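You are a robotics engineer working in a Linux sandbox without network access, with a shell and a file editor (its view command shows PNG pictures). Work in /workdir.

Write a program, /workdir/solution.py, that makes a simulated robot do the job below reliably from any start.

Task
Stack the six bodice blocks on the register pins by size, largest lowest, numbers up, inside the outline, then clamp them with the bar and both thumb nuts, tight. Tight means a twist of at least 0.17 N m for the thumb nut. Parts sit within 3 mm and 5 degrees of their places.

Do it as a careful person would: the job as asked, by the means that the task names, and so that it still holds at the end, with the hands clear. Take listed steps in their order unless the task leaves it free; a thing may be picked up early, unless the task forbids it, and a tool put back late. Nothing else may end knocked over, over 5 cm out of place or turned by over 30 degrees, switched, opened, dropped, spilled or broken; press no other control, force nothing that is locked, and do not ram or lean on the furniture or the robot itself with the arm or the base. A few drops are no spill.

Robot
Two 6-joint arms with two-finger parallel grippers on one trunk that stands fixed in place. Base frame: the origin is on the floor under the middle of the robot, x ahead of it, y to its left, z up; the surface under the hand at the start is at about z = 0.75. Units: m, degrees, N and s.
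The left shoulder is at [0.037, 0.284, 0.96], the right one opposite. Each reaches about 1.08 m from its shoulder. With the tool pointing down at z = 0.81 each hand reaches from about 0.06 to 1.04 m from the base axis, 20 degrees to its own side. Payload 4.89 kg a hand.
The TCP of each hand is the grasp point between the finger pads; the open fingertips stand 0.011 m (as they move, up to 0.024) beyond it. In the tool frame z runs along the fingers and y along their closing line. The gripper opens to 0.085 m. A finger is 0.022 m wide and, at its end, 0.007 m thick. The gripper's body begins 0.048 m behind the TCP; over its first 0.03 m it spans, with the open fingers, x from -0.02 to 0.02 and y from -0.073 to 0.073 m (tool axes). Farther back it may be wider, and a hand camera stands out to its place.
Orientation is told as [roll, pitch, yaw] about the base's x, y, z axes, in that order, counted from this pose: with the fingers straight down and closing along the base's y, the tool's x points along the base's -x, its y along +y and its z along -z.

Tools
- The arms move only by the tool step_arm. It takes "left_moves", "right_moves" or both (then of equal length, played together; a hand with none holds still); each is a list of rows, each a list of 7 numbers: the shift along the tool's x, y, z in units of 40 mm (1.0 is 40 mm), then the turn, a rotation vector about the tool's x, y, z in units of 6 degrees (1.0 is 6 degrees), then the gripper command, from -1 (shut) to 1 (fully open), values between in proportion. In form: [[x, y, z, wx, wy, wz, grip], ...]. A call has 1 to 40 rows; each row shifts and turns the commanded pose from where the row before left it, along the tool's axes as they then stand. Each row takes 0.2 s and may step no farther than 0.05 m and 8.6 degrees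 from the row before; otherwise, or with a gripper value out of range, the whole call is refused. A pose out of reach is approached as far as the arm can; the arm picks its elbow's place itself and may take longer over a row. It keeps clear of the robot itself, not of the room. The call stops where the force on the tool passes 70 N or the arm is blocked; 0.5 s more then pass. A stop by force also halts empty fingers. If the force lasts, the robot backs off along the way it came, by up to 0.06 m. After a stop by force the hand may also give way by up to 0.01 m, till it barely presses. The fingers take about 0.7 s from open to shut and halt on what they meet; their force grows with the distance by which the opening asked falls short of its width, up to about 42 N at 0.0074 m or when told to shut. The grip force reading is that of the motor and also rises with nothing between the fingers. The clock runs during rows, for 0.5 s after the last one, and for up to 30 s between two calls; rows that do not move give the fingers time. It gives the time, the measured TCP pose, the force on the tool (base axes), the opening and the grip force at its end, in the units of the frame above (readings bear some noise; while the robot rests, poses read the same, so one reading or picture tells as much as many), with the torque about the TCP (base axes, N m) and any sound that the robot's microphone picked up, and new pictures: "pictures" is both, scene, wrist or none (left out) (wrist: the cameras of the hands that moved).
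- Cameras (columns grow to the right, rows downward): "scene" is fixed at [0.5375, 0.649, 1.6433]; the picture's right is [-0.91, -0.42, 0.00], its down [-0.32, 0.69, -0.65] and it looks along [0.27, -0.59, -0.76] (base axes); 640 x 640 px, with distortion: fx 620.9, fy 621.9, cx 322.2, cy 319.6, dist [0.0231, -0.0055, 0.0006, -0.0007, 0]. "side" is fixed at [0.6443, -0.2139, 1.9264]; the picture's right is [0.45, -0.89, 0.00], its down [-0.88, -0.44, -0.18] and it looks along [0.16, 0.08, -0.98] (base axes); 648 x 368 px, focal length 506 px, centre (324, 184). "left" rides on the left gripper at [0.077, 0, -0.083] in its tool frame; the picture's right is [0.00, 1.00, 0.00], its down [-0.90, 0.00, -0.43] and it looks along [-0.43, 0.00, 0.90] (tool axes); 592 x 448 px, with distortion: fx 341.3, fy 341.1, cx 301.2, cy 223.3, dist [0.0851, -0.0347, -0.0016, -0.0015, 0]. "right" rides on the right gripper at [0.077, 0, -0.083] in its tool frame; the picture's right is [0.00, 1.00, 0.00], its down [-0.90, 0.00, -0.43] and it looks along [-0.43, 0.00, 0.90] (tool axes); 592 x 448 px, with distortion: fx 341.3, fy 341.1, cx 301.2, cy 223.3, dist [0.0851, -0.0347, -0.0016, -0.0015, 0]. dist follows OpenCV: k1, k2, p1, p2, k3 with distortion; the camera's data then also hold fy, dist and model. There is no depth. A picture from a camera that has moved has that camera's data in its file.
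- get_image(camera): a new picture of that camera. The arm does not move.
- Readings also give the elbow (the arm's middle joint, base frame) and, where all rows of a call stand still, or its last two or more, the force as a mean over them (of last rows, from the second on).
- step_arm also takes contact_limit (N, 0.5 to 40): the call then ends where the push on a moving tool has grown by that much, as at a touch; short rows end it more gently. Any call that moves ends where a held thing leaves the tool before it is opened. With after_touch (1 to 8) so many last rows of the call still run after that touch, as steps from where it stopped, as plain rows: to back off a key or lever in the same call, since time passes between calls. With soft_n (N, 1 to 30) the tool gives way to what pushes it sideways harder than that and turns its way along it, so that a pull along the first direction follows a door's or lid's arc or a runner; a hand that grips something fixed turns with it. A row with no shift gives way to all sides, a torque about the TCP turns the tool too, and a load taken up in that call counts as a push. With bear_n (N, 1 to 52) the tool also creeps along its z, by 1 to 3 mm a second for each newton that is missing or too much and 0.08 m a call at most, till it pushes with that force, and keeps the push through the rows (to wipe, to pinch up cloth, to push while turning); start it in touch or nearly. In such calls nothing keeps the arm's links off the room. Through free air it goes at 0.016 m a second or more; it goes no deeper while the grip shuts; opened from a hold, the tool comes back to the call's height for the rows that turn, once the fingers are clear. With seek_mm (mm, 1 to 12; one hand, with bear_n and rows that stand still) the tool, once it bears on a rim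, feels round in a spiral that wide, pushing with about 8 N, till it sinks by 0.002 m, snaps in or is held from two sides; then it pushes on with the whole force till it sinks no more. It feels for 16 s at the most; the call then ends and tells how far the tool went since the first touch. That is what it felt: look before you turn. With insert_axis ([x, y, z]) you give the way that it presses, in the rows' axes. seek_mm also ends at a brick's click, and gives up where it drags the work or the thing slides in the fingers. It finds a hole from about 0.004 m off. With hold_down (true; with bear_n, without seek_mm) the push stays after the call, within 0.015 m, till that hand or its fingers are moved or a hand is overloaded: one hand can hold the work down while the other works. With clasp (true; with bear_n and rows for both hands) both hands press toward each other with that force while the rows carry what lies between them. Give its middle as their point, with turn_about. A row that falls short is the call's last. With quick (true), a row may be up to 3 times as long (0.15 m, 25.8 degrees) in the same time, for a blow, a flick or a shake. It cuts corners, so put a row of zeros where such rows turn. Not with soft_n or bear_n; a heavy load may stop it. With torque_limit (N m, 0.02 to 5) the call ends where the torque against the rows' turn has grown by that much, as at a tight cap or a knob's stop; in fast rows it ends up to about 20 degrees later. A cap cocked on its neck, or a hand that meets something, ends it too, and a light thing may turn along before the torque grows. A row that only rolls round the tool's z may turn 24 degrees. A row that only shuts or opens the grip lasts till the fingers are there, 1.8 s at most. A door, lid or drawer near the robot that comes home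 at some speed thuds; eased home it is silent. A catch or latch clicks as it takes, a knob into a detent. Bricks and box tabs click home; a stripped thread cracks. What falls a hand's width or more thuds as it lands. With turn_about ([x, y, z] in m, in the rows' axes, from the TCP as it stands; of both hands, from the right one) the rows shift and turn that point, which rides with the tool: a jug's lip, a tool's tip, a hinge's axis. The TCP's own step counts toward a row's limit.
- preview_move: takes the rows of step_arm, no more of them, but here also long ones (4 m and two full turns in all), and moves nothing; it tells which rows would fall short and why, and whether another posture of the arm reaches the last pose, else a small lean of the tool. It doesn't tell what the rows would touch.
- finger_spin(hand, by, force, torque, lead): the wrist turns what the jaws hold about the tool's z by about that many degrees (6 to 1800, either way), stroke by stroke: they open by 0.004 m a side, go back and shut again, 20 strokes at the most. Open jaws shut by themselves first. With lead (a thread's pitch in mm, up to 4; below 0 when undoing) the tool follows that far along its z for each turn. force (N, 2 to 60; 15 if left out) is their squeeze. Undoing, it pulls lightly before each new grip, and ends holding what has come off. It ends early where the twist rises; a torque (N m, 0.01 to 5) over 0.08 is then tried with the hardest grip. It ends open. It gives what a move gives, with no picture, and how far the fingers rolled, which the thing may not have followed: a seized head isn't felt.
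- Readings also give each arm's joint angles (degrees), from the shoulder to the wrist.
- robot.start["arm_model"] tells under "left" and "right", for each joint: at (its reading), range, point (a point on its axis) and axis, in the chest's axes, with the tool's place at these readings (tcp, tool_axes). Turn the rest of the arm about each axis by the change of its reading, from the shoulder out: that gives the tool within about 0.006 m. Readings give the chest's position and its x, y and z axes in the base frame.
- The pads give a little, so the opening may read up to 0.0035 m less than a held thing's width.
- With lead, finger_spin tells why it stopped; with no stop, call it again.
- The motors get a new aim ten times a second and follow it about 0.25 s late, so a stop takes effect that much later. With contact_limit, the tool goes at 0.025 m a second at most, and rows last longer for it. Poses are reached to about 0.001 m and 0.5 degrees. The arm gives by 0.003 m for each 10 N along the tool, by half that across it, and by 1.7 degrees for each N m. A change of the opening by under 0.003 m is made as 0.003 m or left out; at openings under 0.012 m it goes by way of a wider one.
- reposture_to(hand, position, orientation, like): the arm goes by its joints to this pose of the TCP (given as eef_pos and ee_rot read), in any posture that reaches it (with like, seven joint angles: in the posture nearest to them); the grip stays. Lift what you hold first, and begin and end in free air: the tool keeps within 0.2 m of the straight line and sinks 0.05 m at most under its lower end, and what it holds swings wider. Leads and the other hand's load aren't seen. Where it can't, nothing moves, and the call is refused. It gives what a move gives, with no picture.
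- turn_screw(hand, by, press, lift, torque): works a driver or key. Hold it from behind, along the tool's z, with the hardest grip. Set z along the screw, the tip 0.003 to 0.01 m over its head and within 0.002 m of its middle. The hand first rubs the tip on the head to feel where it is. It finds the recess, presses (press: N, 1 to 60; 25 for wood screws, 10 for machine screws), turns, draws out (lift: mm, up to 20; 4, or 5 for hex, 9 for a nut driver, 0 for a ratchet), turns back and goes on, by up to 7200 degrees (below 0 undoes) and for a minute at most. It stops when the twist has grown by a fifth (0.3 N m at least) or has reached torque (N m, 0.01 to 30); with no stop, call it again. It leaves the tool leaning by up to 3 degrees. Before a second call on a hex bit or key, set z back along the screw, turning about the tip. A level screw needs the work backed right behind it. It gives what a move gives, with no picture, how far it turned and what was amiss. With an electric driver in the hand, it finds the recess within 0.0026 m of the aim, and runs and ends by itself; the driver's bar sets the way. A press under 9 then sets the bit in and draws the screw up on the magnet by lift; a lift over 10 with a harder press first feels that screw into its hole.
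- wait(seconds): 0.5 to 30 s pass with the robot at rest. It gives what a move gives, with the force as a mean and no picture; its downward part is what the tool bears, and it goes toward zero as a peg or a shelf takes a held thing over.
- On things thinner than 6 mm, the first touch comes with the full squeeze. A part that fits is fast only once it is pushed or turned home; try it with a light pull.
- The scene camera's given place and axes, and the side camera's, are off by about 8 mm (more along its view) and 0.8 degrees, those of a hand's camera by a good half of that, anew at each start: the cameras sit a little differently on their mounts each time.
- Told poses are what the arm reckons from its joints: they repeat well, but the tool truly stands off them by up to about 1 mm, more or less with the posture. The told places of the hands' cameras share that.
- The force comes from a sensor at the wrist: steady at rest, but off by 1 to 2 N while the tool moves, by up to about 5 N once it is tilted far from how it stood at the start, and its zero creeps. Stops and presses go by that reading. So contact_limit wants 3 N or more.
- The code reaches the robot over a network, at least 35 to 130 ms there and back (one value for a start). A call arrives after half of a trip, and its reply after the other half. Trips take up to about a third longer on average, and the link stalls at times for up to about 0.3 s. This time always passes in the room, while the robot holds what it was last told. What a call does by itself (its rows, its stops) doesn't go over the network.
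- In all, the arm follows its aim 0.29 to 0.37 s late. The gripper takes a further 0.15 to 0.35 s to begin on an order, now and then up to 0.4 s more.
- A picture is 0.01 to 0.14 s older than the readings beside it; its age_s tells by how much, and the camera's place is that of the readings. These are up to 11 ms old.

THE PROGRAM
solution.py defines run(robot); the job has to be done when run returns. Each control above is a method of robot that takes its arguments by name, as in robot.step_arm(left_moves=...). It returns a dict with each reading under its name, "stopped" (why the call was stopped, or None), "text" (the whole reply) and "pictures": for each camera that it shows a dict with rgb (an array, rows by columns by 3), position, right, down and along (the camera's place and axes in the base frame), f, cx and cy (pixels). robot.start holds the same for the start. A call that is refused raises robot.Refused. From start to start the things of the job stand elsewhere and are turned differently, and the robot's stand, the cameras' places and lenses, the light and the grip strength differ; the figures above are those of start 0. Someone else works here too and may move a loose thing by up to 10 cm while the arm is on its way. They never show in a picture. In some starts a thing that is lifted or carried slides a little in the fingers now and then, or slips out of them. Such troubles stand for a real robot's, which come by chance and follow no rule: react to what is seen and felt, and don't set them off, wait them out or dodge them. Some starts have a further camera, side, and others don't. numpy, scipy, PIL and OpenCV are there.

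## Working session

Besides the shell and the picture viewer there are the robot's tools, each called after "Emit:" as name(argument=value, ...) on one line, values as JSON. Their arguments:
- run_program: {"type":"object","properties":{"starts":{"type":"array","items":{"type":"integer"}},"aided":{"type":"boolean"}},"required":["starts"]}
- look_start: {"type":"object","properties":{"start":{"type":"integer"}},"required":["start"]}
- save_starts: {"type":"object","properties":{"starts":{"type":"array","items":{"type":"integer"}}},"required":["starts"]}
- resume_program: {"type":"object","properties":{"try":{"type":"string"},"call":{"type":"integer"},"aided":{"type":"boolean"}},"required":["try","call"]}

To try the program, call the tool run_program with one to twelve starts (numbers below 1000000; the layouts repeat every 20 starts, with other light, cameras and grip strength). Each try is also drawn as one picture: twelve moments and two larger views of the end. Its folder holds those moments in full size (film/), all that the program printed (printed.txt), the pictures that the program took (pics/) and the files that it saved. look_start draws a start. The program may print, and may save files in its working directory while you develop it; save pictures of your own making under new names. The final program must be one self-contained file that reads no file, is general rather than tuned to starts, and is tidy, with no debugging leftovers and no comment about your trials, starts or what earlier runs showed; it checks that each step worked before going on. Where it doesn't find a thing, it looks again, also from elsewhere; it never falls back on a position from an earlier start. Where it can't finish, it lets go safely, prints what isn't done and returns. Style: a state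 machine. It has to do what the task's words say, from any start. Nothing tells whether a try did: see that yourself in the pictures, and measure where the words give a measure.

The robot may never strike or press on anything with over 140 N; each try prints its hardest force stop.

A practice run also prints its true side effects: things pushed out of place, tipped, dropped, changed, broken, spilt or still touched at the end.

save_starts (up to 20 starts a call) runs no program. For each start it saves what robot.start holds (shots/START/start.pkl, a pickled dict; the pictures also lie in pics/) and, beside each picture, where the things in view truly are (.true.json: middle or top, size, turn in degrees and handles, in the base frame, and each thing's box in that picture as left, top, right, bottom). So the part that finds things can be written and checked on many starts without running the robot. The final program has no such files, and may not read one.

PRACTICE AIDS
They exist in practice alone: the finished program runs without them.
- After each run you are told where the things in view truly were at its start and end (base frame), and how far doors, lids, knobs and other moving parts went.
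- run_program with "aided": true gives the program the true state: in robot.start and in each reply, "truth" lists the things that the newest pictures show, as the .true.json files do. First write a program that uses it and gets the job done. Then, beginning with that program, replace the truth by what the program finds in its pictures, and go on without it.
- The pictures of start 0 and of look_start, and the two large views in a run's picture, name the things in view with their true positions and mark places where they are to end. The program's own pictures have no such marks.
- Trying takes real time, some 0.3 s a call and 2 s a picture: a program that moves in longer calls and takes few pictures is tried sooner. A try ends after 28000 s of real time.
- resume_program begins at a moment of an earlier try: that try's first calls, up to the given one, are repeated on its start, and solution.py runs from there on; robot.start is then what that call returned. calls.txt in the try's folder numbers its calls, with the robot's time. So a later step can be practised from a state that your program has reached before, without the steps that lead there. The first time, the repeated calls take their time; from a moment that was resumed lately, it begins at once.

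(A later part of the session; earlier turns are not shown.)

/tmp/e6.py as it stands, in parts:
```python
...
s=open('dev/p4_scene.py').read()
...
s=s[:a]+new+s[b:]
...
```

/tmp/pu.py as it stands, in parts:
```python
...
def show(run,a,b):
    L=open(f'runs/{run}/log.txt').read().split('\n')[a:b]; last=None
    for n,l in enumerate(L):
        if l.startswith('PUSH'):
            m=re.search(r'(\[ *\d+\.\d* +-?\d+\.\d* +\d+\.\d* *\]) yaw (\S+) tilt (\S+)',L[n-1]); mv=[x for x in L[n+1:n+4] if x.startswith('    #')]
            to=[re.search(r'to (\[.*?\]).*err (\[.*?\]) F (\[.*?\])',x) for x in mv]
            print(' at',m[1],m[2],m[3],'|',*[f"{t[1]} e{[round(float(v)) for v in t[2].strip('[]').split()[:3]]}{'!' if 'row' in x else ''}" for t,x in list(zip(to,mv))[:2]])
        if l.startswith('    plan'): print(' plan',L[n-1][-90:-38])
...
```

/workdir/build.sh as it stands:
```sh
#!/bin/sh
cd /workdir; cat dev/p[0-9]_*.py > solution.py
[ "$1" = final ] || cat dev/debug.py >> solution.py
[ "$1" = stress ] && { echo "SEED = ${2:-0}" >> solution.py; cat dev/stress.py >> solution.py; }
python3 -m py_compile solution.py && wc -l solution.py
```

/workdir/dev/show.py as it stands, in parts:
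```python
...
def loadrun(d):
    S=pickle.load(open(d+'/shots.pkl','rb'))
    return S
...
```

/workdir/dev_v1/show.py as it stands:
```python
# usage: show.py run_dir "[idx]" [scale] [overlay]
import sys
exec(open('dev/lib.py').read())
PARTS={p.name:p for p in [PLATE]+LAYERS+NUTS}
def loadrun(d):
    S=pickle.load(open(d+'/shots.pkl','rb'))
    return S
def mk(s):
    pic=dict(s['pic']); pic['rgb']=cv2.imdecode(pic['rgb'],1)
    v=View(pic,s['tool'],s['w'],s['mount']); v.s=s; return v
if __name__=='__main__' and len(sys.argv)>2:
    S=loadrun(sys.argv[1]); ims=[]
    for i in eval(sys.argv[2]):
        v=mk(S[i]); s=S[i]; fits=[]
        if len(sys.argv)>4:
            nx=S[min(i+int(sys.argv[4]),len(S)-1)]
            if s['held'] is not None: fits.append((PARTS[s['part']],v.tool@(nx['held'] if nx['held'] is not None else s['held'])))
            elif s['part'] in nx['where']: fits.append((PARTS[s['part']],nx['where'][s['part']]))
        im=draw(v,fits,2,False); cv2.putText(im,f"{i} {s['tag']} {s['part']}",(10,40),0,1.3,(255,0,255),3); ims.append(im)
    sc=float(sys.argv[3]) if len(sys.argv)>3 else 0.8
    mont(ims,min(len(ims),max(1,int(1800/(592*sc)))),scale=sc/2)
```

Emit:
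run_program(starts=[304,308,310,311,312,313])

```text
start 304: the program ran to its end; ended at 1942 s after 702 calls; force stops 0; side effects: none; picture: runs/036_start304/film.png
truly, at the start (base frame, m): register plate middle [0.79, 0.19, 0.785], turned -90.0 degrees; bodice block middle [0.827, 0.428, 0.77], turned -87.0 degrees; bodice block middle [0.779, 0.05, 0.77], turned -92.0 degrees; bodice block middle [0.835, 0.34, 0.77], turned -83.0 degrees; bodice block middle [0.777, -0.134, 0.77], turned -91.0 degrees; bodice block middle [0.814, 0.524, 0.77], turned -82.0 degrees; bodice block middle [0.776, -0.038, 0.77], turned -87.0 degrees; clamp bar middle [0.724, 0.379, 0.771], turned 6.0 degrees; thumb nut middle [0.679, 0.158, 0.757], turned -94.0 degrees; thumb nut middle [0.63, 0.036, 0.757], turned 95.0 degrees; top rail middle [0.688, -0.325, 0.772], turned -90.0 degrees; binding reel middle [0.791, -0.242, 0.786], turned 0.0 degrees; binding reel middle [0.791, -0.296, 0.786], turned 0.0 degrees; binding reel middle [0.791, -0.35, 0.786], turned 0.0 degrees; reel parts board middle [0.748, -0.35, 0.758], turned -90.0 degrees; binding reel middle [0.791, -0.404, 0.786], turned 0.0 degrees
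truly, at the end (base frame, m): register plate middle [0.79, 0.19, 0.785], turned -90.0 degrees; bodice block middle [0.798, 0.19, 0.769], turned -90.0 degrees; bodice block middle [0.797, 0.19, 0.775], turned -90.0 degrees; bodice block middle [0.796, 0.191, 0.781], turned -90.0 degrees; bodice block middle [0.796, 0.192, 0.787], turned -90.0 degrees; bodice block middle [0.796, 0.193, 0.793], turned -90.0 degrees; bodice block middle [0.801, 0.077, 0.781], turned 58.0 degrees; clamp bar middle [0.724, 0.379, 0.771], turned 6.0 degrees; thumb nut middle [0.679, 0.158, 0.757], turned -94.0 degrees; thumb nut middle [0.63, 0.036, 0.757], turned 95.0 degrees; end knob middle [0.688, -0.468, 0.769], turned -90.0 degrees; top rail middle [0.688, -0.325, 0.772], turned -90.0 degrees; binding reel middle [0.791, -0.458, 0.786], turned 0.0 degrees; binding reel middle [0.791, -0.404, 0.786], turned 0.0 degrees; reel parts board middle [0.748, -0.35, 0.758], turned -90.0 degrees; binding reel middle [0.791, -0.35, 0.786], turned 0.0 degrees
align: dropped on purpose
align: dropped on purpose
align: dropped on purpose
align: dropped on purpose
align: dropped on purpose
align: dropped on purpose
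Not done: the block 8 is not in place; the clamp bar is not in place; the first thumb nut is not in place; the second thumb nut is not in place; the first thumb nut is not tight; the second thumb nut is not tight

start 308: the program ran to its end; ended at 1443 s after 621 calls; force stops 0; side effects: none; picture: runs/036_start308/film.png
truly, at the start (base frame, m): register plate middle [0.775, 0.091, 0.785], turned -86.0 degrees; bodice block middle [0.798, 0.33, 0.77], turned -93.0 degrees; bodice block middle [0.768, -0.06, 0.77], turned -94.0 degrees; bodice block middle [0.797, 0.241, 0.77], turned -89.0 degrees; bodice block middle [0.76, -0.243, 0.77], turned -93.0 degrees; bodice block middle [0.796, 0.426, 0.77], turned -88.0 degrees; bodice block middle [0.762, -0.148, 0.77], turned -89.0 degrees; clamp bar middle [0.691, 0.292, 0.771], turned 0.0 degrees; thumb nut middle [0.662, 0.043, 0.757], turned 16.0 degrees; thumb nut middle [0.681, -0.132, 0.766], turned -136.0 degrees; bar parts board middle [0.766, 0.331, 0.758], turned -90.0 degrees; top rail middle [0.688, -0.425, 0.772], turned -90.0 degrees; binding reel middle [0.791, -0.342, 0.786], turned 0.0 degrees; binding reel middle [0.791, -0.396, 0.786], turned 0.0 degrees; nut parts board middle [0.734, -0.151, 0.758], turned -92.0 degrees; binding reel middle [0.791, -0.45, 0.786], turned 0.0 degrees
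truly, at the end (base frame, m): register plate middle [0.775, 0.091, 0.785], turned -86.0 degrees; bodice block middle [0.783, 0.092, 0.769], turned -86.0 degrees; bodice block middle [0.782, 0.092, 0.775], turned -87.0 degrees; bodice block middle [0.782, 0.093, 0.781], turned -86.0 degrees; bodice block middle [0.781, 0.094, 0.787], turned -86.0 degrees; bodice block middle [0.78, 0.095, 0.793], turned -86.0 degrees; bodice block middle [0.779, 0.095, 0.799], turned -87.0 degrees; clamp bar middle [0.772, 0.101, 0.806], turned -86.0 degrees; thumb nut middle [0.744, 0.099, 0.823], turned 35.0 degrees; thumb nut middle [0.798, 0.103, 0.823], turned 26.0 degrees; top rail middle [0.688, -0.425, 0.772], turned -90.0 degrees; end knob middle [0.688, -0.568, 0.769], turned -90.0 degrees; reel parts board middle [0.748, -0.45, 0.758], turned -90.0 degrees; binding reel middle [0.791, -0.504, 0.786], turned 0.0 degrees; binding reel middle [0.791, -0.45, 0.786], turned 0.0 degrees; binding reel middle [0.791, -0.558, 0.786], turned 0.0 degrees
align: dropped on purpose
align: dropped on purpose
pick: the left arm did not get there: stopped in row 4 (left hand): the held thing left the tool; the commanded pose is now the measured one
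align: dropped on purpose
align: dropped on purpose
align: dropped on purpose
align: dropped on purpose
align: dropped on purpose
pick: the fingers missed the clamp bar
align: dropped on purpose
pick: the second thumb nut is not where it was
align: dropped on purpose
Done: the stack is clamped and both nuts are tight.

start 310: the program ran to its end; ended at 1399 s after 602 calls; force stops 0; side effects: none; picture: runs/036_start310/film.png
truly, at the start (base frame, m): register plate middle [0.824, 0.138, 0.785], turned -94.0 degrees; bodice block middle [0.867, 0.377, 0.77], turned -87.0 degrees; bodice block middle [0.829, 0.0, 0.77], turned -92.0 degrees; bodice block middle [0.876, 0.289, 0.77], turned -83.0 degrees; bodice block middle [0.827, -0.184, 0.77], turned -91.0 degrees; bodice block middle [0.855, 0.473, 0.77], turned -82.0 degrees; bodice block middle [0.826, -0.088, 0.77], turned -87.0 degrees; clamp bar middle [0.765, 0.328, 0.771], turned 6.0 degrees; thumb nut middle [0.701, 0.137, 0.757], turned -65.0 degrees; thumb nut middle [0.702, -0.076, 0.766], turned -111.0 degrees; top rail middle [0.738, -0.375, 0.772], turned -90.0 degrees; bar parts board middle [0.835, 0.375, 0.758], turned -84.0 degrees; binding reel middle [0.841, -0.292, 0.786], turned 0.0 degrees; nut parts board middle [0.798, -0.092, 0.758], turned -90.0 degrees; binding reel middle [0.841, -0.346, 0.786], turned 0.0 degrees; reel parts board middle [0.798, -0.4, 0.758], turned -90.0 degrees
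truly, at the end (base frame, m): register plate middle [0.824, 0.138, 0.785], turned -94.0 degrees; bodice block middle [0.833, 0.138, 0.769], turned -94.0 degrees; bodice block middle [0.831, 0.139, 0.775], turned -94.0 degrees; bodice block middle [0.832, 0.139, 0.781], turned -94.0 degrees; bodice block middle [0.831, 0.139, 0.787], turned -94.0 degrees; bodice block middle [0.83, 0.14, 0.793], turned -94.0 degrees; bodice block middle [0.83, 0.141, 0.799], turned -94.0 degrees; clamp bar middle [0.822, 0.148, 0.806], turned 86.0 degrees; thumb nut middle [0.849, 0.146, 0.823], turned -5.0 degrees; thumb nut middle [0.795, 0.15, 0.823], turned 3.0 degrees; end knob middle [0.738, -0.518, 0.769], turned -90.0 degrees; top rail middle [0.738, -0.375, 0.772], turned -90.0 degrees
align: dropped on purpose
align: dropped on purpose
pick: the fingers missed the block 16
align: dropped on purpose
pick: the left arm did not get there: stopped in row 3 (left hand): the held thing left the tool; the commanded pose is now the measured one
align: dropped on purpose
pick: the left arm did not get there: stopped in row 3 (left hand): the held thing left the tool; the commanded pose is now the measured one
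pick: the block 12 is not in the fingers
align: dropped on purpose
align: dropped on purpose
align: dropped on purpose
align: dropped on purpose
align: dropped on purpose
Done: the stack is clamped and both nuts are tight.

start 311: the program ran to its end; ended at 1680 s after 675 calls; force stops 0; side effects: none; picture: runs/036_start311/film.png
truly, at the start (base frame, m): register plate middle [0.708, 0.243, 0.785], turned -92.0 degrees; bodice block middle [0.715, 0.483, 0.77], turned -90.0 degrees; bodice block middle [0.724, 0.1, 0.77], turned -93.0 degrees; bodice block middle [0.719, 0.395, 0.77], turned -86.0 degrees; bodice block middle [0.717, -0.083, 0.77], turned -92.0 degrees; bodice block middle [0.706, 0.579, 0.77], turned -85.0 degrees; bodice block middle [0.719, 0.013, 0.77], turned -88.0 degrees; clamp bar middle [0.61, 0.438, 0.771], turned 3.0 degrees; thumb nut middle [0.613, 0.127, 0.766], turned 175.0 degrees; thumb nut middle [0.597, 0.063, 0.766], turned 89.0 degrees; nut parts board middle [0.69, 0.01, 0.758], turned -91.0 degrees; binding reel middle [0.741, -0.192, 0.786], turned 0.0 degrees; top rail middle [0.638, -0.275, 0.772], turned -90.0 degrees; binding reel middle [0.741, -0.246, 0.786], turned 0.0 degrees; binding reel middle [0.741, -0.3, 0.786], turned 0.0 degrees; reel parts board middle [0.698, -0.3, 0.758], turned -90.0 degrees
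truly, at the end (base frame, m): register plate middle [0.708, 0.243, 0.785], turned -92.0 degrees; bodice block middle [0.716, 0.243, 0.769], turned -92.0 degrees; bodice block middle [0.715, 0.243, 0.775], turned -92.0 degrees; bodice block middle [0.715, 0.244, 0.781], turned -92.0 degrees; bodice block middle [0.714, 0.244, 0.787], turned -92.0 degrees; bodice block middle [0.713, 0.245, 0.793], turned -91.0 degrees; bodice block middle [0.714, 0.247, 0.799], turned -92.0 degrees; clamp bar middle [0.704, 0.229, 0.806], turned -75.0 degrees; thumb nut middle [0.613, 0.127, 0.766], turned 175.0 degrees; thumb nut middle [0.597, 0.063, 0.766], turned 89.0 degrees; end knob middle [0.638, -0.418, 0.769], turned -90.0 degrees; bar parts board middle [0.682, 0.485, 0.758], turned -87.0 degrees; binding reel middle [0.741, -0.408, 0.786], turned 0.0 degrees; top rail middle [0.638, -0.275, 0.772], turned -90.0 degrees; binding reel middle [0.741, -0.354, 0.786], turned 0.0 degrees; reel rack base middle [0.75, -0.585, 0.767], turned -90.0 degrees
align: dropped on purpose
align: dropped on purpose
align: dropped on purpose
align: dropped on purpose
align: dropped on purpose
pick: the fingers missed the block 10
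align: dropped on purpose
align: dropped on purpose
pick: the fingers met something beside the clamp bar
pick: the fingers met something beside the clamp bar
pick: the fingers met something beside the clamp bar
pick: the fingers met something beside the clamp bar
push: there is no way to take the clamp bar
pick: the fingers met something beside the clamp bar
pick: the fingers met something beside the clamp bar
push: there is no way to take the clamp bar
pick: the fingers met something beside the clamp bar
pick: the fingers met something beside the clamp bar
pick: the fingers met something beside the clamp bar
push: there is no way to take the clamp bar
Not done: the clamp bar is not in place; the first thumb nut is not in place; the second thumb nut is not in place; the first thumb nut is not tight; the second thumb nut is not tight

start 312: the program ran to its end; ended at 912 s after 347 calls; force stops 1, the hardest at 92 N; side effects: reels knob tipped; reels knob was pushed out of place; reels yellow was pushed out of place; picture: runs/036_start312/film.png
truly, at the start (base frame, m): register plate middle [0.713, 0.145, 0.785], turned -89.0 degrees; bodice block middle [0.726, 0.371, 0.77], turned -92.0 degrees; bodice block middle [0.729, 0.0, 0.77], turned -92.0 degrees; bodice block middle [0.727, 0.282, 0.77], turned -88.0 degrees; bodice block middle [0.727, -0.184, 0.77], turned -91.0 degrees; bodice block middle [0.722, 0.467, 0.77], turned -87.0 degrees; bodice block middle [0.726, -0.088, 0.77], turned -87.0 degrees; clamp bar middle [0.62, 0.33, 0.771], turned 1.0 degrees; thumb nut middle [0.646, -0.038, 0.766], turned 0.0 degrees; thumb nut middle [0.572, -0.156, 0.757], turned -30.0 degrees; binding reel middle [0.741, -0.292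, 0.786], turned 0.0 degrees; binding reel middle [0.741, -0.346, 0.786], turned 0.0 degrees; top rail middle [0.638, -0.375, 0.772], turned -90.0 degrees; bar parts board middle [0.694, 0.371, 0.758], turned -89.0 degrees; binding reel middle [0.741, -0.4, 0.786], turned 0.0 degrees; reel parts board middle [0.698, -0.4, 0.758], turned -90.0 degrees
truly, at the end (base frame, m): register plate middle [0.716, 0.155, 0.785], turned -85.0 degrees; bodice block middle [0.723, 0.156, 0.769], turned -85.0 degrees; bodice block middle [0.706, 0.036, 0.753], turned -94.0 degrees; bodice block middle [0.727, 0.282, 0.77], turned -88.0 degrees; bodice block middle [0.722, -0.207, 0.775], turned -100.0 degrees; bodice block middle [0.722, 0.467, 0.77], turned -87.0 degrees; bodice block middle [0.726, -0.111, 0.771], turned -93.0 degrees; clamp bar middle [0.62, 0.33, 0.771], turned 1.0 degrees; thumb nut middle [0.696, -0.048, 0.773], turned 58.0 degrees; thumb nut middle [0.572, -0.156, 0.757], turned -30.0 degrees; top rail middle [0.632, -0.399, 0.772], turned -88.0 degrees; end knob middle [0.639, -0.556, 0.762], turned 179.0 degrees; binding reel middle [0.74, -0.511, 0.786], turned 1.0 degrees; binding reel middle [0.741, -0.457, 0.786], turned 0.0 degrees; reel parts board middle [0.698, -0.403, 0.758], turned -91.0 degrees; binding reel middle [0.741, -0.403, 0.786], turned -1.0 degrees
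align: dropped on purpose
align: dropped on purpose
push: there is no way to take the block 16
push: there is no way to take the block 16
push: there is no way to take the block 16
push: there is no way to take the block 16
Not done: the block 16 is not in place; the block 14 is not in place; the block 12 is not in place; the block 10 is not in place; the block 8 is not in place; the clamp bar is not in place; the first thumb nut is not in place; the second thumb nut is not in place; the first thumb nut is not tight; the second thumb nut is not tight

start 313: the program ran to its end; ended at 1662 s after 678 calls; force stops 0; side effects: none; picture: runs/036_start313/film.png
truly, at the start (base frame, m): register plate middle [0.737, 0.185, 0.785], turned -88.0 degrees; bodice block middle [0.738, 0.424, 0.77], turned -92.0 degrees; bodice block middle [0.729, 0.05, 0.77], turned -92.0 degrees; bodice block middle [0.738, 0.335, 0.77], turned -88.0 degrees; bodice block middle [0.727, -0.134, 0.77], turned -91.0 degrees; bodice block middle [0.734, 0.52, 0.77], turned -87.0 degrees; bodice block middle [0.726, -0.038, 0.77], turned -87.0 degrees; clamp bar middle [0.631, 0.384, 0.771], turned 1.0 degrees; thumb nut middle [0.603, 0.226, 0.757], turned 51.0 degrees; thumb nut middle [0.642, 0.004, 0.766], turned 57.0 degrees; top rail middle [0.638, -0.325, 0.772], turned -90.0 degrees; bar parts board middle [0.706, 0.425, 0.758], turned -89.0 degrees; binding reel middle [0.741, -0.242, 0.786], turned 0.0 degrees; binding reel middle [0.741, -0.296, 0.786], turned 0.0 degrees; binding reel middle [0.741, -0.35, 0.786], turned 0.0 degrees; reel parts board middle [0.698, -0.35, 0.758], turned -90.0 degrees
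truly, at the end (base frame, m): register plate middle [0.737, 0.185, 0.785], turned -88.0 degrees; bodice block middle [0.745, 0.185, 0.769], turned -88.0 degrees; bodice block middle [0.744, 0.186, 0.775], turned -88.0 degrees; bodice block middle [0.743, 0.187, 0.781], turned -88.0 degrees; bodice block middle [0.743, 0.187, 0.787], turned -89.0 degrees; bodice block middle [0.742, 0.187, 0.793], turned -88.0 degrees; bodice block middle [0.742, 0.189, 0.799], turned -88.0 degrees; clamp bar middle [0.733, 0.195, 0.806], turned 92.0 degrees; thumb nut middle [0.76, 0.196, 0.823], turned 166.0 degrees; thumb nut middle [0.706, 0.194, 0.823], turned -49.0 degrees; end knob middle [0.638, -0.468, 0.769], turned -90.0 degrees; top rail middle [0.638, -0.325, 0.772], turned -90.0 degrees; binding reel middle [0.741, -0.458, 0.786], turned 0.0 degrees; bar parts board middle [0.705, 0.425, 0.758], turned -89.0 degrees; binding reel middle [0.741, -0.404, 0.786], turned 0.0 degrees; reel parts board middle [0.698, -0.35, 0.758], turned -90.0 degrees
align: dropped on purpose
align: dropped on purpose
align: dropped on purpose
align: dropped on purpose
align: dropped on purpose
align: dropped on purpose
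align: dropped on purpose
align: dropped on purpose
align: dropped on purpose
Done: the stack is clamped and both nuts are tight.
```

```bash
cd /workdir; ./build.sh final; rm -rf runs/036*/pics; python3 dev/brief.py 036 | cut -c1-420; grep -n "DROP block 16" runs/036_start312/log.txt
```

```text
1797 solution.py
== 036_start304 Not done: the block 8 is not in place; the clamp bar is not 
   22:block 18 <drop> FI (1deg z773)rest PI SE FI (8deg z769) PI AL IN CH
   63:block 16 <drop> FI (0deg z774) PI AL IN CH
   95:block 14 <drop> FI (0deg z773)rest PI SE FI (29deg z767) PI AL IN CH
   137:block 12 <drop> FI (0deg z773)rest PI SE FI (0deg z773) PI AL IN CH
   178:block 10 <drop> FI (0deg z774) PI AL IN CH
   209:block 8 <drop> FI sweep sweep FI sweep sweep FI sweep sweep FI sweep sweep FI sweep sweep FI sweep sweep FI sweep sweep FI sweep sweep FI sweep sweep FI sweep sweep FI sweep sweep FI sweep sweep FI sweep sweep FI sweep sweep FI sweep sweep FI sweep sweep FI sweep sweep FI sweep sweep FI sweep sweep FI
== 036_start308 Done: the stack is clamped and both nuts are tight.
   22:block 18 <drop> FI (0deg z773)rest PI SE FI (24deg z766) PI AL IN CH
   65:block 16 <drop> FI (0deg z773) PI AL IN CH
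   101:block 14 <SLIP> FI (0deg z773) PI AL <drop> FI (0deg z773)rest PI SE FI (10deg z772) PI AL IN CH
   153:block 12 <drop> FI (0deg z772)rest PI SE FI (0deg z772) PI AL IN CH
   194:block 10 <drop> FI (0deg z773) PI AL IN CH
   226:block 8 <drop> FI (0deg z773) PI AL IN CH
   260:clamp bar <drop> FI (1deg z775) PI !fingers missed clamp bar')! FI PUSH FI (11deg z764) PI AL IN CH
   305:first thumb nut <drop> FI (2deg z780) PI AL IN CH
   336:second thumb nut !second thumb nut is not where it was')! FI (4deg z774) PI AL <drop> FI (178deg z750)rest PI SE FI (90deg z770) PI AL IN CH
== 036_start310 Done: the stack is clamped and both nuts are tight.
   22:block 18 <drop> FI (0deg z772) PI AL IN CH
   54:block 16 <drop> FI (0deg z772) PI !fingers missed block 16')! FI (14deg z767)rest PI SE FI (14deg z763) PI AL IN CH
   101:block 14 <drop> FI (0deg z772)rest PI <SLIP> FI (23deg z765)rest PI SE FI (23deg z765) PI AL IN CH
   150:block 12 <drop> FI (0deg z772) PI <SLIP> FI (0deg z772) PI !block 12 is not in fingers')! FI (0deg z772) PI AL IN CH
   200:block 10 <drop> FI (0deg z773) PI AL IN CH
   231:block 8 <drop> FI (0deg z773) PI AL IN CH
   264:clamp bar <drop> FI (1deg z774) PI AL IN CH
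   296:first thumb nut <drop> FI PUSH FI (178deg z759)rest PI SE FI (89deg z771) PI AL IN CH
   345:second thumb nut <drop> FI (87deg z762) PI AL AL IN CH
== 036_start311 Not done: the clamp bar is not in place; the first thumb nut
   22:block 18 <drop> FI (0deg z772)rest PI SE FI (6deg z769) PI AL IN CH
   63:block 16 <drop> FI (0deg z773) PI AL IN CH
   94:block 14 <drop> FI (0deg z772) PI AL IN CH
   126:block 12 <drop> FI (0deg z772)rest PI SE FI (19deg z770) PI AL IN CH
   167:block 10 <drop> FI (0deg z773) PI !fingers missed block 10')! FI PUSH FI PUSH FI PUSH FI (155deg z769) PI HA SE FI (90deg z1019) PI AL IN CH
   239:block 8 <drop> FI (0deg z773) PI AL IN CH
   271:clamp bar <drop> FI sweep sweep FI (0deg z775) PI !fingers met something beside clamp bar! FI PUSH FI (6deg z773) PI !fingers met something beside clamp bar! FI PUSH FI (6deg z773) PI !fingers met something beside clamp bar! FI PUSH FI (6deg z772) PI !fingers met something beside clamp bar! FI PUSH !there is no way to take clamp bar')! FI (6deg z772) PI !fingers met something beside clamp bar! FI PUSH FI (6deg
== 036_start312 Not done: the block 16 is not in place; the block 14 is not 
   22:block 18 <drop> FI (0deg z772) PI AL IN CH
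   54:block 16 <drop> FI PUSH FI (0deg z772) PI AL sweep sweep sweep AL sweep sweep sweep AL sweep sweep sweep AL sweep sweep sweep AL SE FI PUSH FI PUSH FI PUSH FI PUSH FI PUSH FI PUSH FI (0deg z766)rest PI SE FI PUSH FI PUSH FI PUSH FI sweep sweep FI PUSH FI PUSH FI PUSH !there is no way to take block 16')! FI PUSH !there is no way to take block 16')! FI PUSH !there is no way to take block 16')! FI PUSH !there is n
== 036_start313 Done: the stack is clamped and both nuts are tight.
   22:block 18 <drop> FI (0deg z772) PI AL IN CH
   55:block 16 <drop> FI (0deg z773) PI AL IN CH
   86:block 14 <drop> FI (0deg z772) PI AL IN CH
   118:block 12 <drop> FI (0deg z773)rest PI SE FI (10deg z768) PI AL IN CH
   159:block 10 <drop> FI (0deg z772)rest PI SE FI (1deg z773) PI AL IN CH
   200:block 8 <drop> FI (20deg z770) PI HA SE FI (90deg z1020) PI AL IN CH
   250:clamp bar <drop> FI PUSH FI PUSH FI PUSH FI PUSH FI PUSH FI PUSH FI PUSH FI (0deg z775) PI AL IN CH
   317:first thumb nut <drop> FI (151deg z756)rest PI SE FI (90deg z771) PI AL IN CH
   361:second thumb nut <drop> FI PUSH FI (179deg z766)rest PI SE FI (91deg z770) PI AL IN CH
54:  DROP block 16 #90 leg 1 row 1 at [747.  77. 885.] w 0.0
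```

```bash
cd /workdir && sed -n 54,135p runs/036_start312/log.txt | cut -c1-190; grep -n "70 N\|force on the tool passed\|blocked" runs/036_start312/log.txt | cut -c1-200; tail -3 runs/036_start312/printed.txt | cut -c1-200
```

```text
  DROP block 16 #90 leg 1 row 1 at [747.  77. 885.] w 0.0
  !! Setback('dropped on purpose')
RECOVER block 16 #90 t215
FIND block 16 #91 t217
PUSH block 16 #95 t225
    #101 r t248 to [671.2  48.3 784. ] el 72 err [ 0.4  0.4 -0.4  0.2  0.2 -0. ] F [-0.8, 0.6, -0.1] w 0.0 g 17.6 4 
    #102 r t251 to [700.4  58.9 784. ] el 64 err [ 0.1  0.1 -0.6  0.1 -0.1  0. ] F [0.6, 0.3, 0.0] w 0.0 g 16.9 5 
    #103 r t252 to [697.5  57.9 784. ] el 65 err [ 0.2 -0.1 -0.1  0.  -0.3 -0. ] F [0.2, 0.3, -0.4] w 0.0 g 18.1 5 
FIND block 16 #105 t255
    plan left rpy [-0. -1.  3.] grip [ 0.  0. 90.] [ 3.5 38.8 16.5] w 45+14 c 46 joints [-16.  55.  90.  18.   1.] rest False cpu 5.7
PICK block 16 #110 t268
    fit block 16 [52, 53] sup 0.91 h 0.82 w 0.90 vis 1.00 [783.8  67.6 757.4] yaw -87.4 tilt 1.0 d [ 0.1 -0.2  0.7  0.4  0.2  0.1]
    #116 l t286 to [822.4  65.8 774.6] el 54 err [ 0.1  0.9 -0.4 -0.  -0.1  0.3] F [-0.5, -0.2, 1.0] w 0.0589 g 0.1 5 
    #118 l t290 to [822.4  65.8 794.6] el 53 err [ 1.1  0.4  0.3 -0.  -0.2  0.3] F [-0.7, 0.4, -0.6] w 0.0467 g 31.6 12 
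ALIGN block 16 #120 t293
    best_fit block 16 [55] sup 0.91 h 0.82 w 0.91 vis 0.88 [729.  226.2 869.4] yaw -87.7 tilt 0.3 d [ 0.   0.9 -0.6  0.3 -0.2  1.3]
    fit block 16 [55] sup 0.91 h 0.82 w 0.91 vis 0.88 [729.  226.2 869.5] yaw -87.7 tilt 0.4 d [ 0.   0.9 -0.5  0.3 -0.1  1.3]
    fit register plate [54, 55] sup 0.13 h 0.16 w 0.04 vis 0.47 [711.3 154.7 765.2] yaw -88.0 tilt 0.0 d [ 1.3 -0.6 -0.1 -0.   0.   1.4]
    search [54, 55]
    fit register plate [54, 55] sup 0.13 h 0.16 w 0.04 vis 0.47 [711.3 154.7 765.2] yaw -88.0 tilt 0.0 d [ 1.3 -0.6 -0.1 -0.   0.   1.4]
    search [54, 55, 56, 57]
    search [54, 55, 56, 57] 
       block 14 [716.2 290.6 772.5] yaw -88.1 tilt 0.2 
       clamp bar [619.7 330.8 773. ] yaw 1.0 tilt 0.1
ALIGN block 16 #124 t300
    best_fit block 16 [59] sup 0.91 h 0.79 w 0.91 vis 0.88 [730.3 225.3 868.5] yaw -88.9 tilt 0.4 d [-0.  -0.  -0.1 -0.  -0.1  0.1]
    fit block 16 [59] sup 0.91 h 0.82 w 0.91 vis 0.88 [730.3 225.3 868.5] yaw -88.9 tilt 0.4 d [ 0.  -0.  -0.1  0.  -0.1  0.1]
    fit register plate [58, 59] sup 0.12 h 0.15 w 0.03 vis 0.49 [710.8 153.9 765.4] yaw -87.5 tilt 0.0 d [ 0.8 -1.3 -0.  -0.   0.   1.9]
    search [58, 59]
    fit register plate [58, 59] sup 0.12 h 0.15 w 0.03 vis 0.49 [710.8 153.9 765.4] yaw -87.5 tilt 0.0 d [ 0.8 -1.3 -0.  -0.   0.   1.9]
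    search [58, 59, 60, 61]
    search [58, 59, 60, 61] 
       block 14 [716.3 290.7 772.4] yaw -88.1 tilt 0.2 
       clamp bar [620.  330.5 773.5] yaw 1.1 tilt 0.1
ALIGN block 16 #128 t314
    best_fit block 16 [63] sup 0.89 h 0.73 w 0.89 vis 0.88 [730.5 225.4 868.4] yaw -89.1 tilt 0.6 d [-0.  -0.1 -0.   0.  -0.   0.1]
    fit block 16 [63] sup 0.89 h 0.76 w 0.89 vis 0.88 [730.5 225.4 868.4] yaw -89.1 tilt 0.6 d [-0.  -0.1 -0.  -0.  -0.   0.1]
    fit register plate [62, 63] sup 0.14 h 0.16 w 0.05 vis 0.50 [711.4 154.9 765.4] yaw -87.4 tilt 0.0 d [ 1.4 -0.4  0.  -0.  -0.   2. ]
    search [62, 63]
    fit register plate [62, 63] sup 0.14 h 0.16 w 0.05 vis 0.50 [711.4 154.9 765.4] yaw -87.4 tilt 0.0 d [ 1.4 -0.4  0.  -0.  -0.   2. ]
    search [62, 63, 64, 65]
    search [62, 63, 64, 65] 
       block 14 [716.9 290.7 772.1] yaw -88.1 tilt 0.1 
       clamp bar [620.2 330.7 773.5] yaw 1.0 tilt 0.1
ALIGN block 16 #132 t326
    best_fit block 16 [67] sup 0.89 h 0.74 w 0.89 vis 0.88 [730.7 225.2 868.2] yaw -89.1 tilt 0.4 d [ 0. -0. -0.  0. -0.  0.]
    fit block 16 [67] sup 0.89 h 0.74 w 0.89 vis 0.88 [730.7 225.2 868.2] yaw -89.1 tilt 0.3 d [ 0.  -0.  -0.   0.  -0.   0.1]
    fit register plate [66, 67] sup 0.10 h 0.15 w 0.04 vis 0.49 [711.2 155.3 765.5] yaw -88.9 tilt 0.0 d [ 1.2 -0.   0.1  0.   0.   0.5]
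    search [66, 67]
    fit register plate [66, 67] sup 0.10 h 0.15 w 0.04 vis 0.49 [711.2 155.3 765.5] yaw -88.9 tilt 0.0 d [ 1.2 -0.   0.1  0.   0.   0.5]
    search [66, 67, 68, 69]
    search [66, 67, 68, 69] 
       block 14 [716.3 290.5 772.5] yaw -88.1 tilt 0.1 
       clamp bar [620.  330.7 773.5] yaw 1.1 tilt 0.1
ALIGN block 16 #136 t339
SET_DOWN block 16 #136 t339
    #139 l t354 to [757.6   4.  777.8] el 61 err [0.5 0.4 4.3 0.1 0.1 0.2] F [-0.4, 0.4, 0.9] w 0.0467 g 30.8 4 row 19 (left hand): the force on the tool changed by as much as 
    #141 l t357 to [758.1   4.5 797.1] el 61 err [-0.1 -0.1  0.3  0.   0.   0. ] F [-0.4, 0.0, -0.1] w 0.0597 g 0.0  
FIND block 16 #143 t360
PUSH block 16 #147 t367
    #152 r t383 to [662.7 -37.9 792.1] el 84 err [-0.3 -0.1 -0.7 -0.  -0.1 -0.2] F [-0.6, -0.1, -0.6] w 0.0 g 17.5 4 
    #153 r t388 to [706.9 -12.4 792.1] el 73 err [-0.1 -0.9 -0.2 -0.  -0.1 -0.2] F [-0.1, -0.1, 0.2] w 0.0 g 17.5 5 
    #154 r t389 to [704.3 -13.9 792.1] el 74 err [-0.6 -0.3  0.   0.  -0.2 -0.2] F [0.4, 0.6, 0.2] w 0.0 g 17.6 5 
FIND block 16 #156 t391
PUSH block 16 #160 t400
    #166 l t426 to [707.8 -36.3 784. ] el 66 err [ 0.1  0.1 12.8  0.2  0.3 -0.1] F [-0.2, 0.2, 1.1] w 0.0 g 25.6 4 row 11 (left hand): the force on the tool changed by as much as 
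    #168 l t430 to [723.3  -9.4 798.8] el 66 err [-0.4  0.1  0.4 -0.5 -0.1 -0.1] F [-0.4, -0.2, 0.5] w 0.0 g 25.5 5 
    #169 l t431 to [721.8 -12.  798.8] el 66 err [-0.1 -0.2  0.4 -0.5 -0.1 -0.1] F [-0.3, 0.2, 0.1] w 0.0 g 26.0 5 
FIND block 16 #171 t434
PUSH block 16 #175 t442
    #181 r t466 to [789.2 -36.4 784. ] el 58 err [-0.6  0.1  0.2 -0.1 -0.3  0.1] F [0.4, 0.2, 0.3] w 0.0 g 25.3 4 row 12 (right hand): the force on the tool changed by as much as
    #183 r t470 to [765.5 -16.5 786.2] el 61 err [-0.3 -0.   0.4  0.1  0.2  0.1] F [0.2, -0.1, -0.4] w 0.0 g 25.0 5 
    #184 r t471 to [767.8 -18.4 786.2] el 60 err [-0.4  0.2  0.4  0.1  0.2  0.1] F [-0.6, 0.2, -0.6] w 0.0 g 25.3 5 
FIND block 16 #186 t474
PUSH block 16 #190 t482
    #194 r t501 to [703.3 -30.7 784. ] el 76 err [-0.3 -0.5  7.8 -0.1 -0.  -0.1] F [-0.6, 0.4, 0.5] w 0.0 g 25.1 4 row 12 (right hand): the force on the tool changed by as much as
    #196 r t506 to [728.8  13.4 793.8] el 65 err [ 0.   0.9 -0.1  0.2 -0.2  0.3] F [-0.7, 0.3, -1.2] w 0.0 g 24.2 5 
    #197 r t507 to [727.3  10.8 793.8] el 66 err [ 0.3  0.7 -0.3  0.2 -0.2  0.3] F [-0.4, 0.7, -0.5] w 0.0 g 25.4 5 
FIND block 16 #199 t509
PUSH block 16 #203 t518
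    #205 r t530 to [ 480.1 -500.1 1060. ] el 112 err [ 1.6 -2.3 -3.8  0.8 -0.3  0.2] F [-1.6, 0.7, -0.4] w 0.0853 g 0.0  
    #209 l t545 to [730.2 -31.5 784. ] el 62 err [-0.6 -0.5 -0.   0.1 -0.1  0.1] F [-0.3, -0.3, 1.1] w 0.0 g 26.0 4 
136:    #210 l t547 to [730.2  -0.5 784. ] el 67 err [ -0.1 -11.   -0.1  -0.1   0.1   0.2] F [-0.5, -0.3, 0.7] w 0.0035 g 0.0 5 row 9 (left hand): the force on the tool passed its limit at 92 
push: there is no way to take the block 16
push: there is no way to take the block 16
Not done: the block 16 is not in place; the block 14 is not in place; the block 12 is not in place; the block 10 is not in place; the block 8 is not in place; the clamp bar is not in place; the first 
```

```bash
cd /workdir && for d in runs/02[2578]_* runs/031_* runs/036_*; do n=$(grep -B8 "left the tool" $d/log.txt 2>/dev/null | grep -c '!!.*left the tool'); m=$(grep -h "left the tool" $d/printed.txt | cut -d: -f1 | tr '\n' ' '); k=$(grep -h "not in the fingers" $d/printed.txt | cut -d: -f1 | tr '\n' ' '); echo -n "${d:5} [$m|$k] "; done; echo; grep -A3 "^    search" runs/036_start304/log.txt | sed -n 20,45p | cut -c1-150
```

```text
022_start101 [|] 022_start114 [align align |] 022_start116 [|] 022_start118 [|] 022_start120 [|] 022_start122 [|] 022_start124 [|] 022_start125 [|] 022_start127 [|] 022_start128 [|] 022_start129 [|] 022_start130 [|] 025_start124 [|] 025_start130 [|] 025_start141 [|] 025_start143 [|] 025_start146 [align |] 025_start151 [pick |] 025_start152 [|] 025_start153 [|] 025_start154 [|] 025_start155 [|] 025_start157 [|] 025_start159 [|] 027_start200 [pick |] 027_start202 [|] 027_start205 [|] 027_start214 [pick |] 028_start207 [|] 028_start209 [|] 028_start215 [|] 028_start218 [|] 031_start201 [pick align hand_over |] 031_start203 [pick |]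 031_start206 [align pick |pick ] 031_start217 [|] 036_start304 [|] 036_start308 [pick |] 036_start310 [pick pick |pick ] 036_start311 [|] 036_start312 [|] 036_start313 [|] 
    search [155, 156, 157, 158, 159, 160, 161, 162, 163, 164, 165, 166] 
       register plate [787.3 200.8 766.4] yaw -89.9 tilt 0.2
    search [155, 156, 157, 158, 159, 160, 161, 162, 163, 164, 165, 166] 
       clamp bar [722.7 379.1 777.2] yaw 5.7 tilt 0.1
    cpu 18.6
FIND block 8 #396 t953
    search [170, 171, 172, 173, 174, 175, 176, 177, 178, 179, 180, 181] 
       register plate [787.1 200.3 766.1] yaw -89.8 tilt 0.2
    search [170, 171, 172, 173, 174, 175, 176, 177, 178, 179, 180, 181] 
       clamp bar [723.1 379.1 776.9] yaw 5.7 tilt 0.1
    cpu 16.4
FIND block 8 #415 t1012
    search [185, 186, 187, 188, 189, 190, 191, 192, 193, 194, 195, 196] 
       register plate [787.3 200.4 766.1] yaw -89.9 tilt 0.2
    search [185, 186, 187, 188, 189, 190, 191, 192, 193, 194, 195, 196] 
       clamp bar [723.3 379.7 776.8] yaw 5.7 tilt 0.1
    cpu 16.7
FIND block 8 #434 t1072
    search [200, 201, 202, 203, 204, 205, 206, 207, 208, 209, 210, 211] 
       register plate [787.2 200.9 766.2] yaw -89.9 tilt 0.2
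    search [200, 201, 202, 203, 204, 205, 206, 207, 208, 209, 210, 211] 
       clamp bar [723.4 379.2 776.8] yaw 5.6 tilt 0.1
    cpu 17.1
FIND block 8 #453 t1132
    search [215, 216, 217, 218, 219, 220, 221, 222, 223, 224, 225, 226] 
       register plate [787.4 200.5 766. ] yaw -89.9 tilt 0.1
```

```bash
cd /workdir && sed -n 209,216p runs/036_start304/log.txt | cut -c1-150; sed -n 271,290p runs/036_start311/log.txt | cut -c1-170; python3 - <<'EOF'
import sys; sys.argv=sys.argv[:1]; exec(open('dev/show.py').read())
for run,name in (('036_start304','block 8'),('036_start311','clamp bar')):
    S=loadrun('runs/'+run); print([ (i,s['tag'][:2]) for i,s in enumerate(S) if s['part']==name][:16])
EOF
```

```text
  DROP block 8 #339 leg 1 row 2 at [820. 124. 885.] w 0.0
  !! Setback('dropped on purpose')
RECOVER block 8 #339 t779
FIND block 8 #340 t780
    search [125, 126, 127, 128, 129, 130, 131, 132, 133, 134, 135, 136] 
       register plate [787.2 200.3 766.4] yaw -89.9 tilt 0.2
    search [125, 126, 127, 128, 129, 130, 131, 132, 133, 134, 135, 136] 
       clamp bar [723.2 379.  776.6] yaw 5.6 tilt 0.1
  DROP clamp bar #456 leg 1 row 10 at [725. 184. 885.] w 0.0
  !! Setback('dropped on purpose')
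RECOVER clamp bar #456 t1062
FIND clamp bar #457 t1064
    search [161, 162, 163, 164, 165, 166, 167, 168, 169, 170, 171, 172] 
       register plate [705.2 252.8 765.7] yaw -92.3 tilt 0.2
    search [161, 162, 163, 164, 165, 166, 167, 168, 169, 170, 171, 172] 
       clamp bar [ 705.5 -557.9  776.6] yaw 0.0 tilt 0.1
    cpu 19.3
FIND clamp bar #479 t1128
    plan right rpy [  6.  -8. -91.] grip [  0.  -8. -90.] [-0.   3.3 14.3] w 16+14 c 8 joints [-22. 101.  85. -68.   1.] rest False cpu 0.3
PICK clamp bar #482 t1138
    fit clamp bar [176, 177] sup 0.73 h 0.60 w 0.73 vis 1.00 [ 707.6 -560.4  772.7] yaw -0.0 tilt 5.7 d [-0.6  1.4  3.   0.1  0.  -0.2]
    #488 r t1151 to [ 706.2 -557.1  787. ] el 101 err [-1.3  1.2 13.9 -0.  -0.1 -0.2] F [1.4, 0.5, 2.7] w 0.0304 g 0.1 5 row 4 (right hand): the force on the tool changed
  !! Setback('the fingers met something beside the clamp bar')
RECOVER clamp bar #488 t1151
FIND clamp bar #490 t1154
PUSH clamp bar #494 t1163
    #498 r t1187 to [ 708.5 -617.8  791.8] el 92 err [-0.4  0.2  2.2  0.2  0.2  0. ] F [-0.5, -0.2, 1.5] w 0.0 g 16.3 4 row 12 (right hand): the force on the tool changed
    #500 r t1191 to [ 708.5 -586.8  796. ] el 93 err [-0.5  0.4 -0.4 -0.  -0.1  0. ] F [0.4, -1.0, 0.9] w 0.0 g 16.2 5 
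[(117, 'fi'), (118, 'fi'), (119, 'fi'), (120, 'pi'), (121, 'pi'), (122, 'fi'), (123, 'fi'), (124, 'fi'), (125, 'fi'), (126, 'fi'), (127, 'fi'), (128, 'fi'), (129, 'fi'), (130, 'fi'), (131, 'fi'), (132, 'fi')]
[(150, 'fi'), (151, 'fi'), (152, 'fi'), (153, 'pi'), (154, 'pi'), (155, 'fi'), (156, 'fi'), (157, 'fi'), (158, 'fi'), (159, 'fi'), (160, 'fi'), (161, 'fi'), (162, 'fi'), (163, 'fi'), (164, 'fi'), (165, 'fi')]
```

```bash
cd /workdir && ls && ls runs | tail -20 && wc -l dev/p*.py && cat build.sh && cat /tmp/ed.py
```

```text
__pycache__
build.sh
dev
dev_v1
dev_v2
dev_v3
dev_v4
pics
runs
shots
solution.py
start0
summ.py
v
028_start207
028_start209
028_start215
028_start218
029_start209
030_start218
031_start201
031_start203
031_start206
031_start217
032_start203
033_start217
034_start217
035_start217
036_start304
036_start308
036_start310
036_start311
036_start312
036_start313
  439 dev/p1_geometry.py
  366 dev/p2_vision.py
  189 dev/p3_arm.py
  358 dev/p4_scene.py
  445 dev/p5_job.py
 1797 total
#!/bin/sh
cd /workdir; cat dev/p[0-9]_*.py > solution.py
[ "$1" = final ] || cat dev/debug.py >> solution.py
[ "$1" = stress ] && { echo "SEED = ${2:-0}" >> solution.py; cat dev/stress.py >> solution.py; }
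python3 -m py_compile solution.py && wc -l solution.py
def sub(f,a,b):
    f='dev/'+{'g':'p1_geometry','v':'p2_vision','a':'p3_arm','s':'p4_scene','j':'p5_job'}.get(f,f)+'.py'
    s=open(f).read(); assert s.count(a)==1,(f,a,s.count(a)); open(f,'w').write(s.replace(a,b))
```

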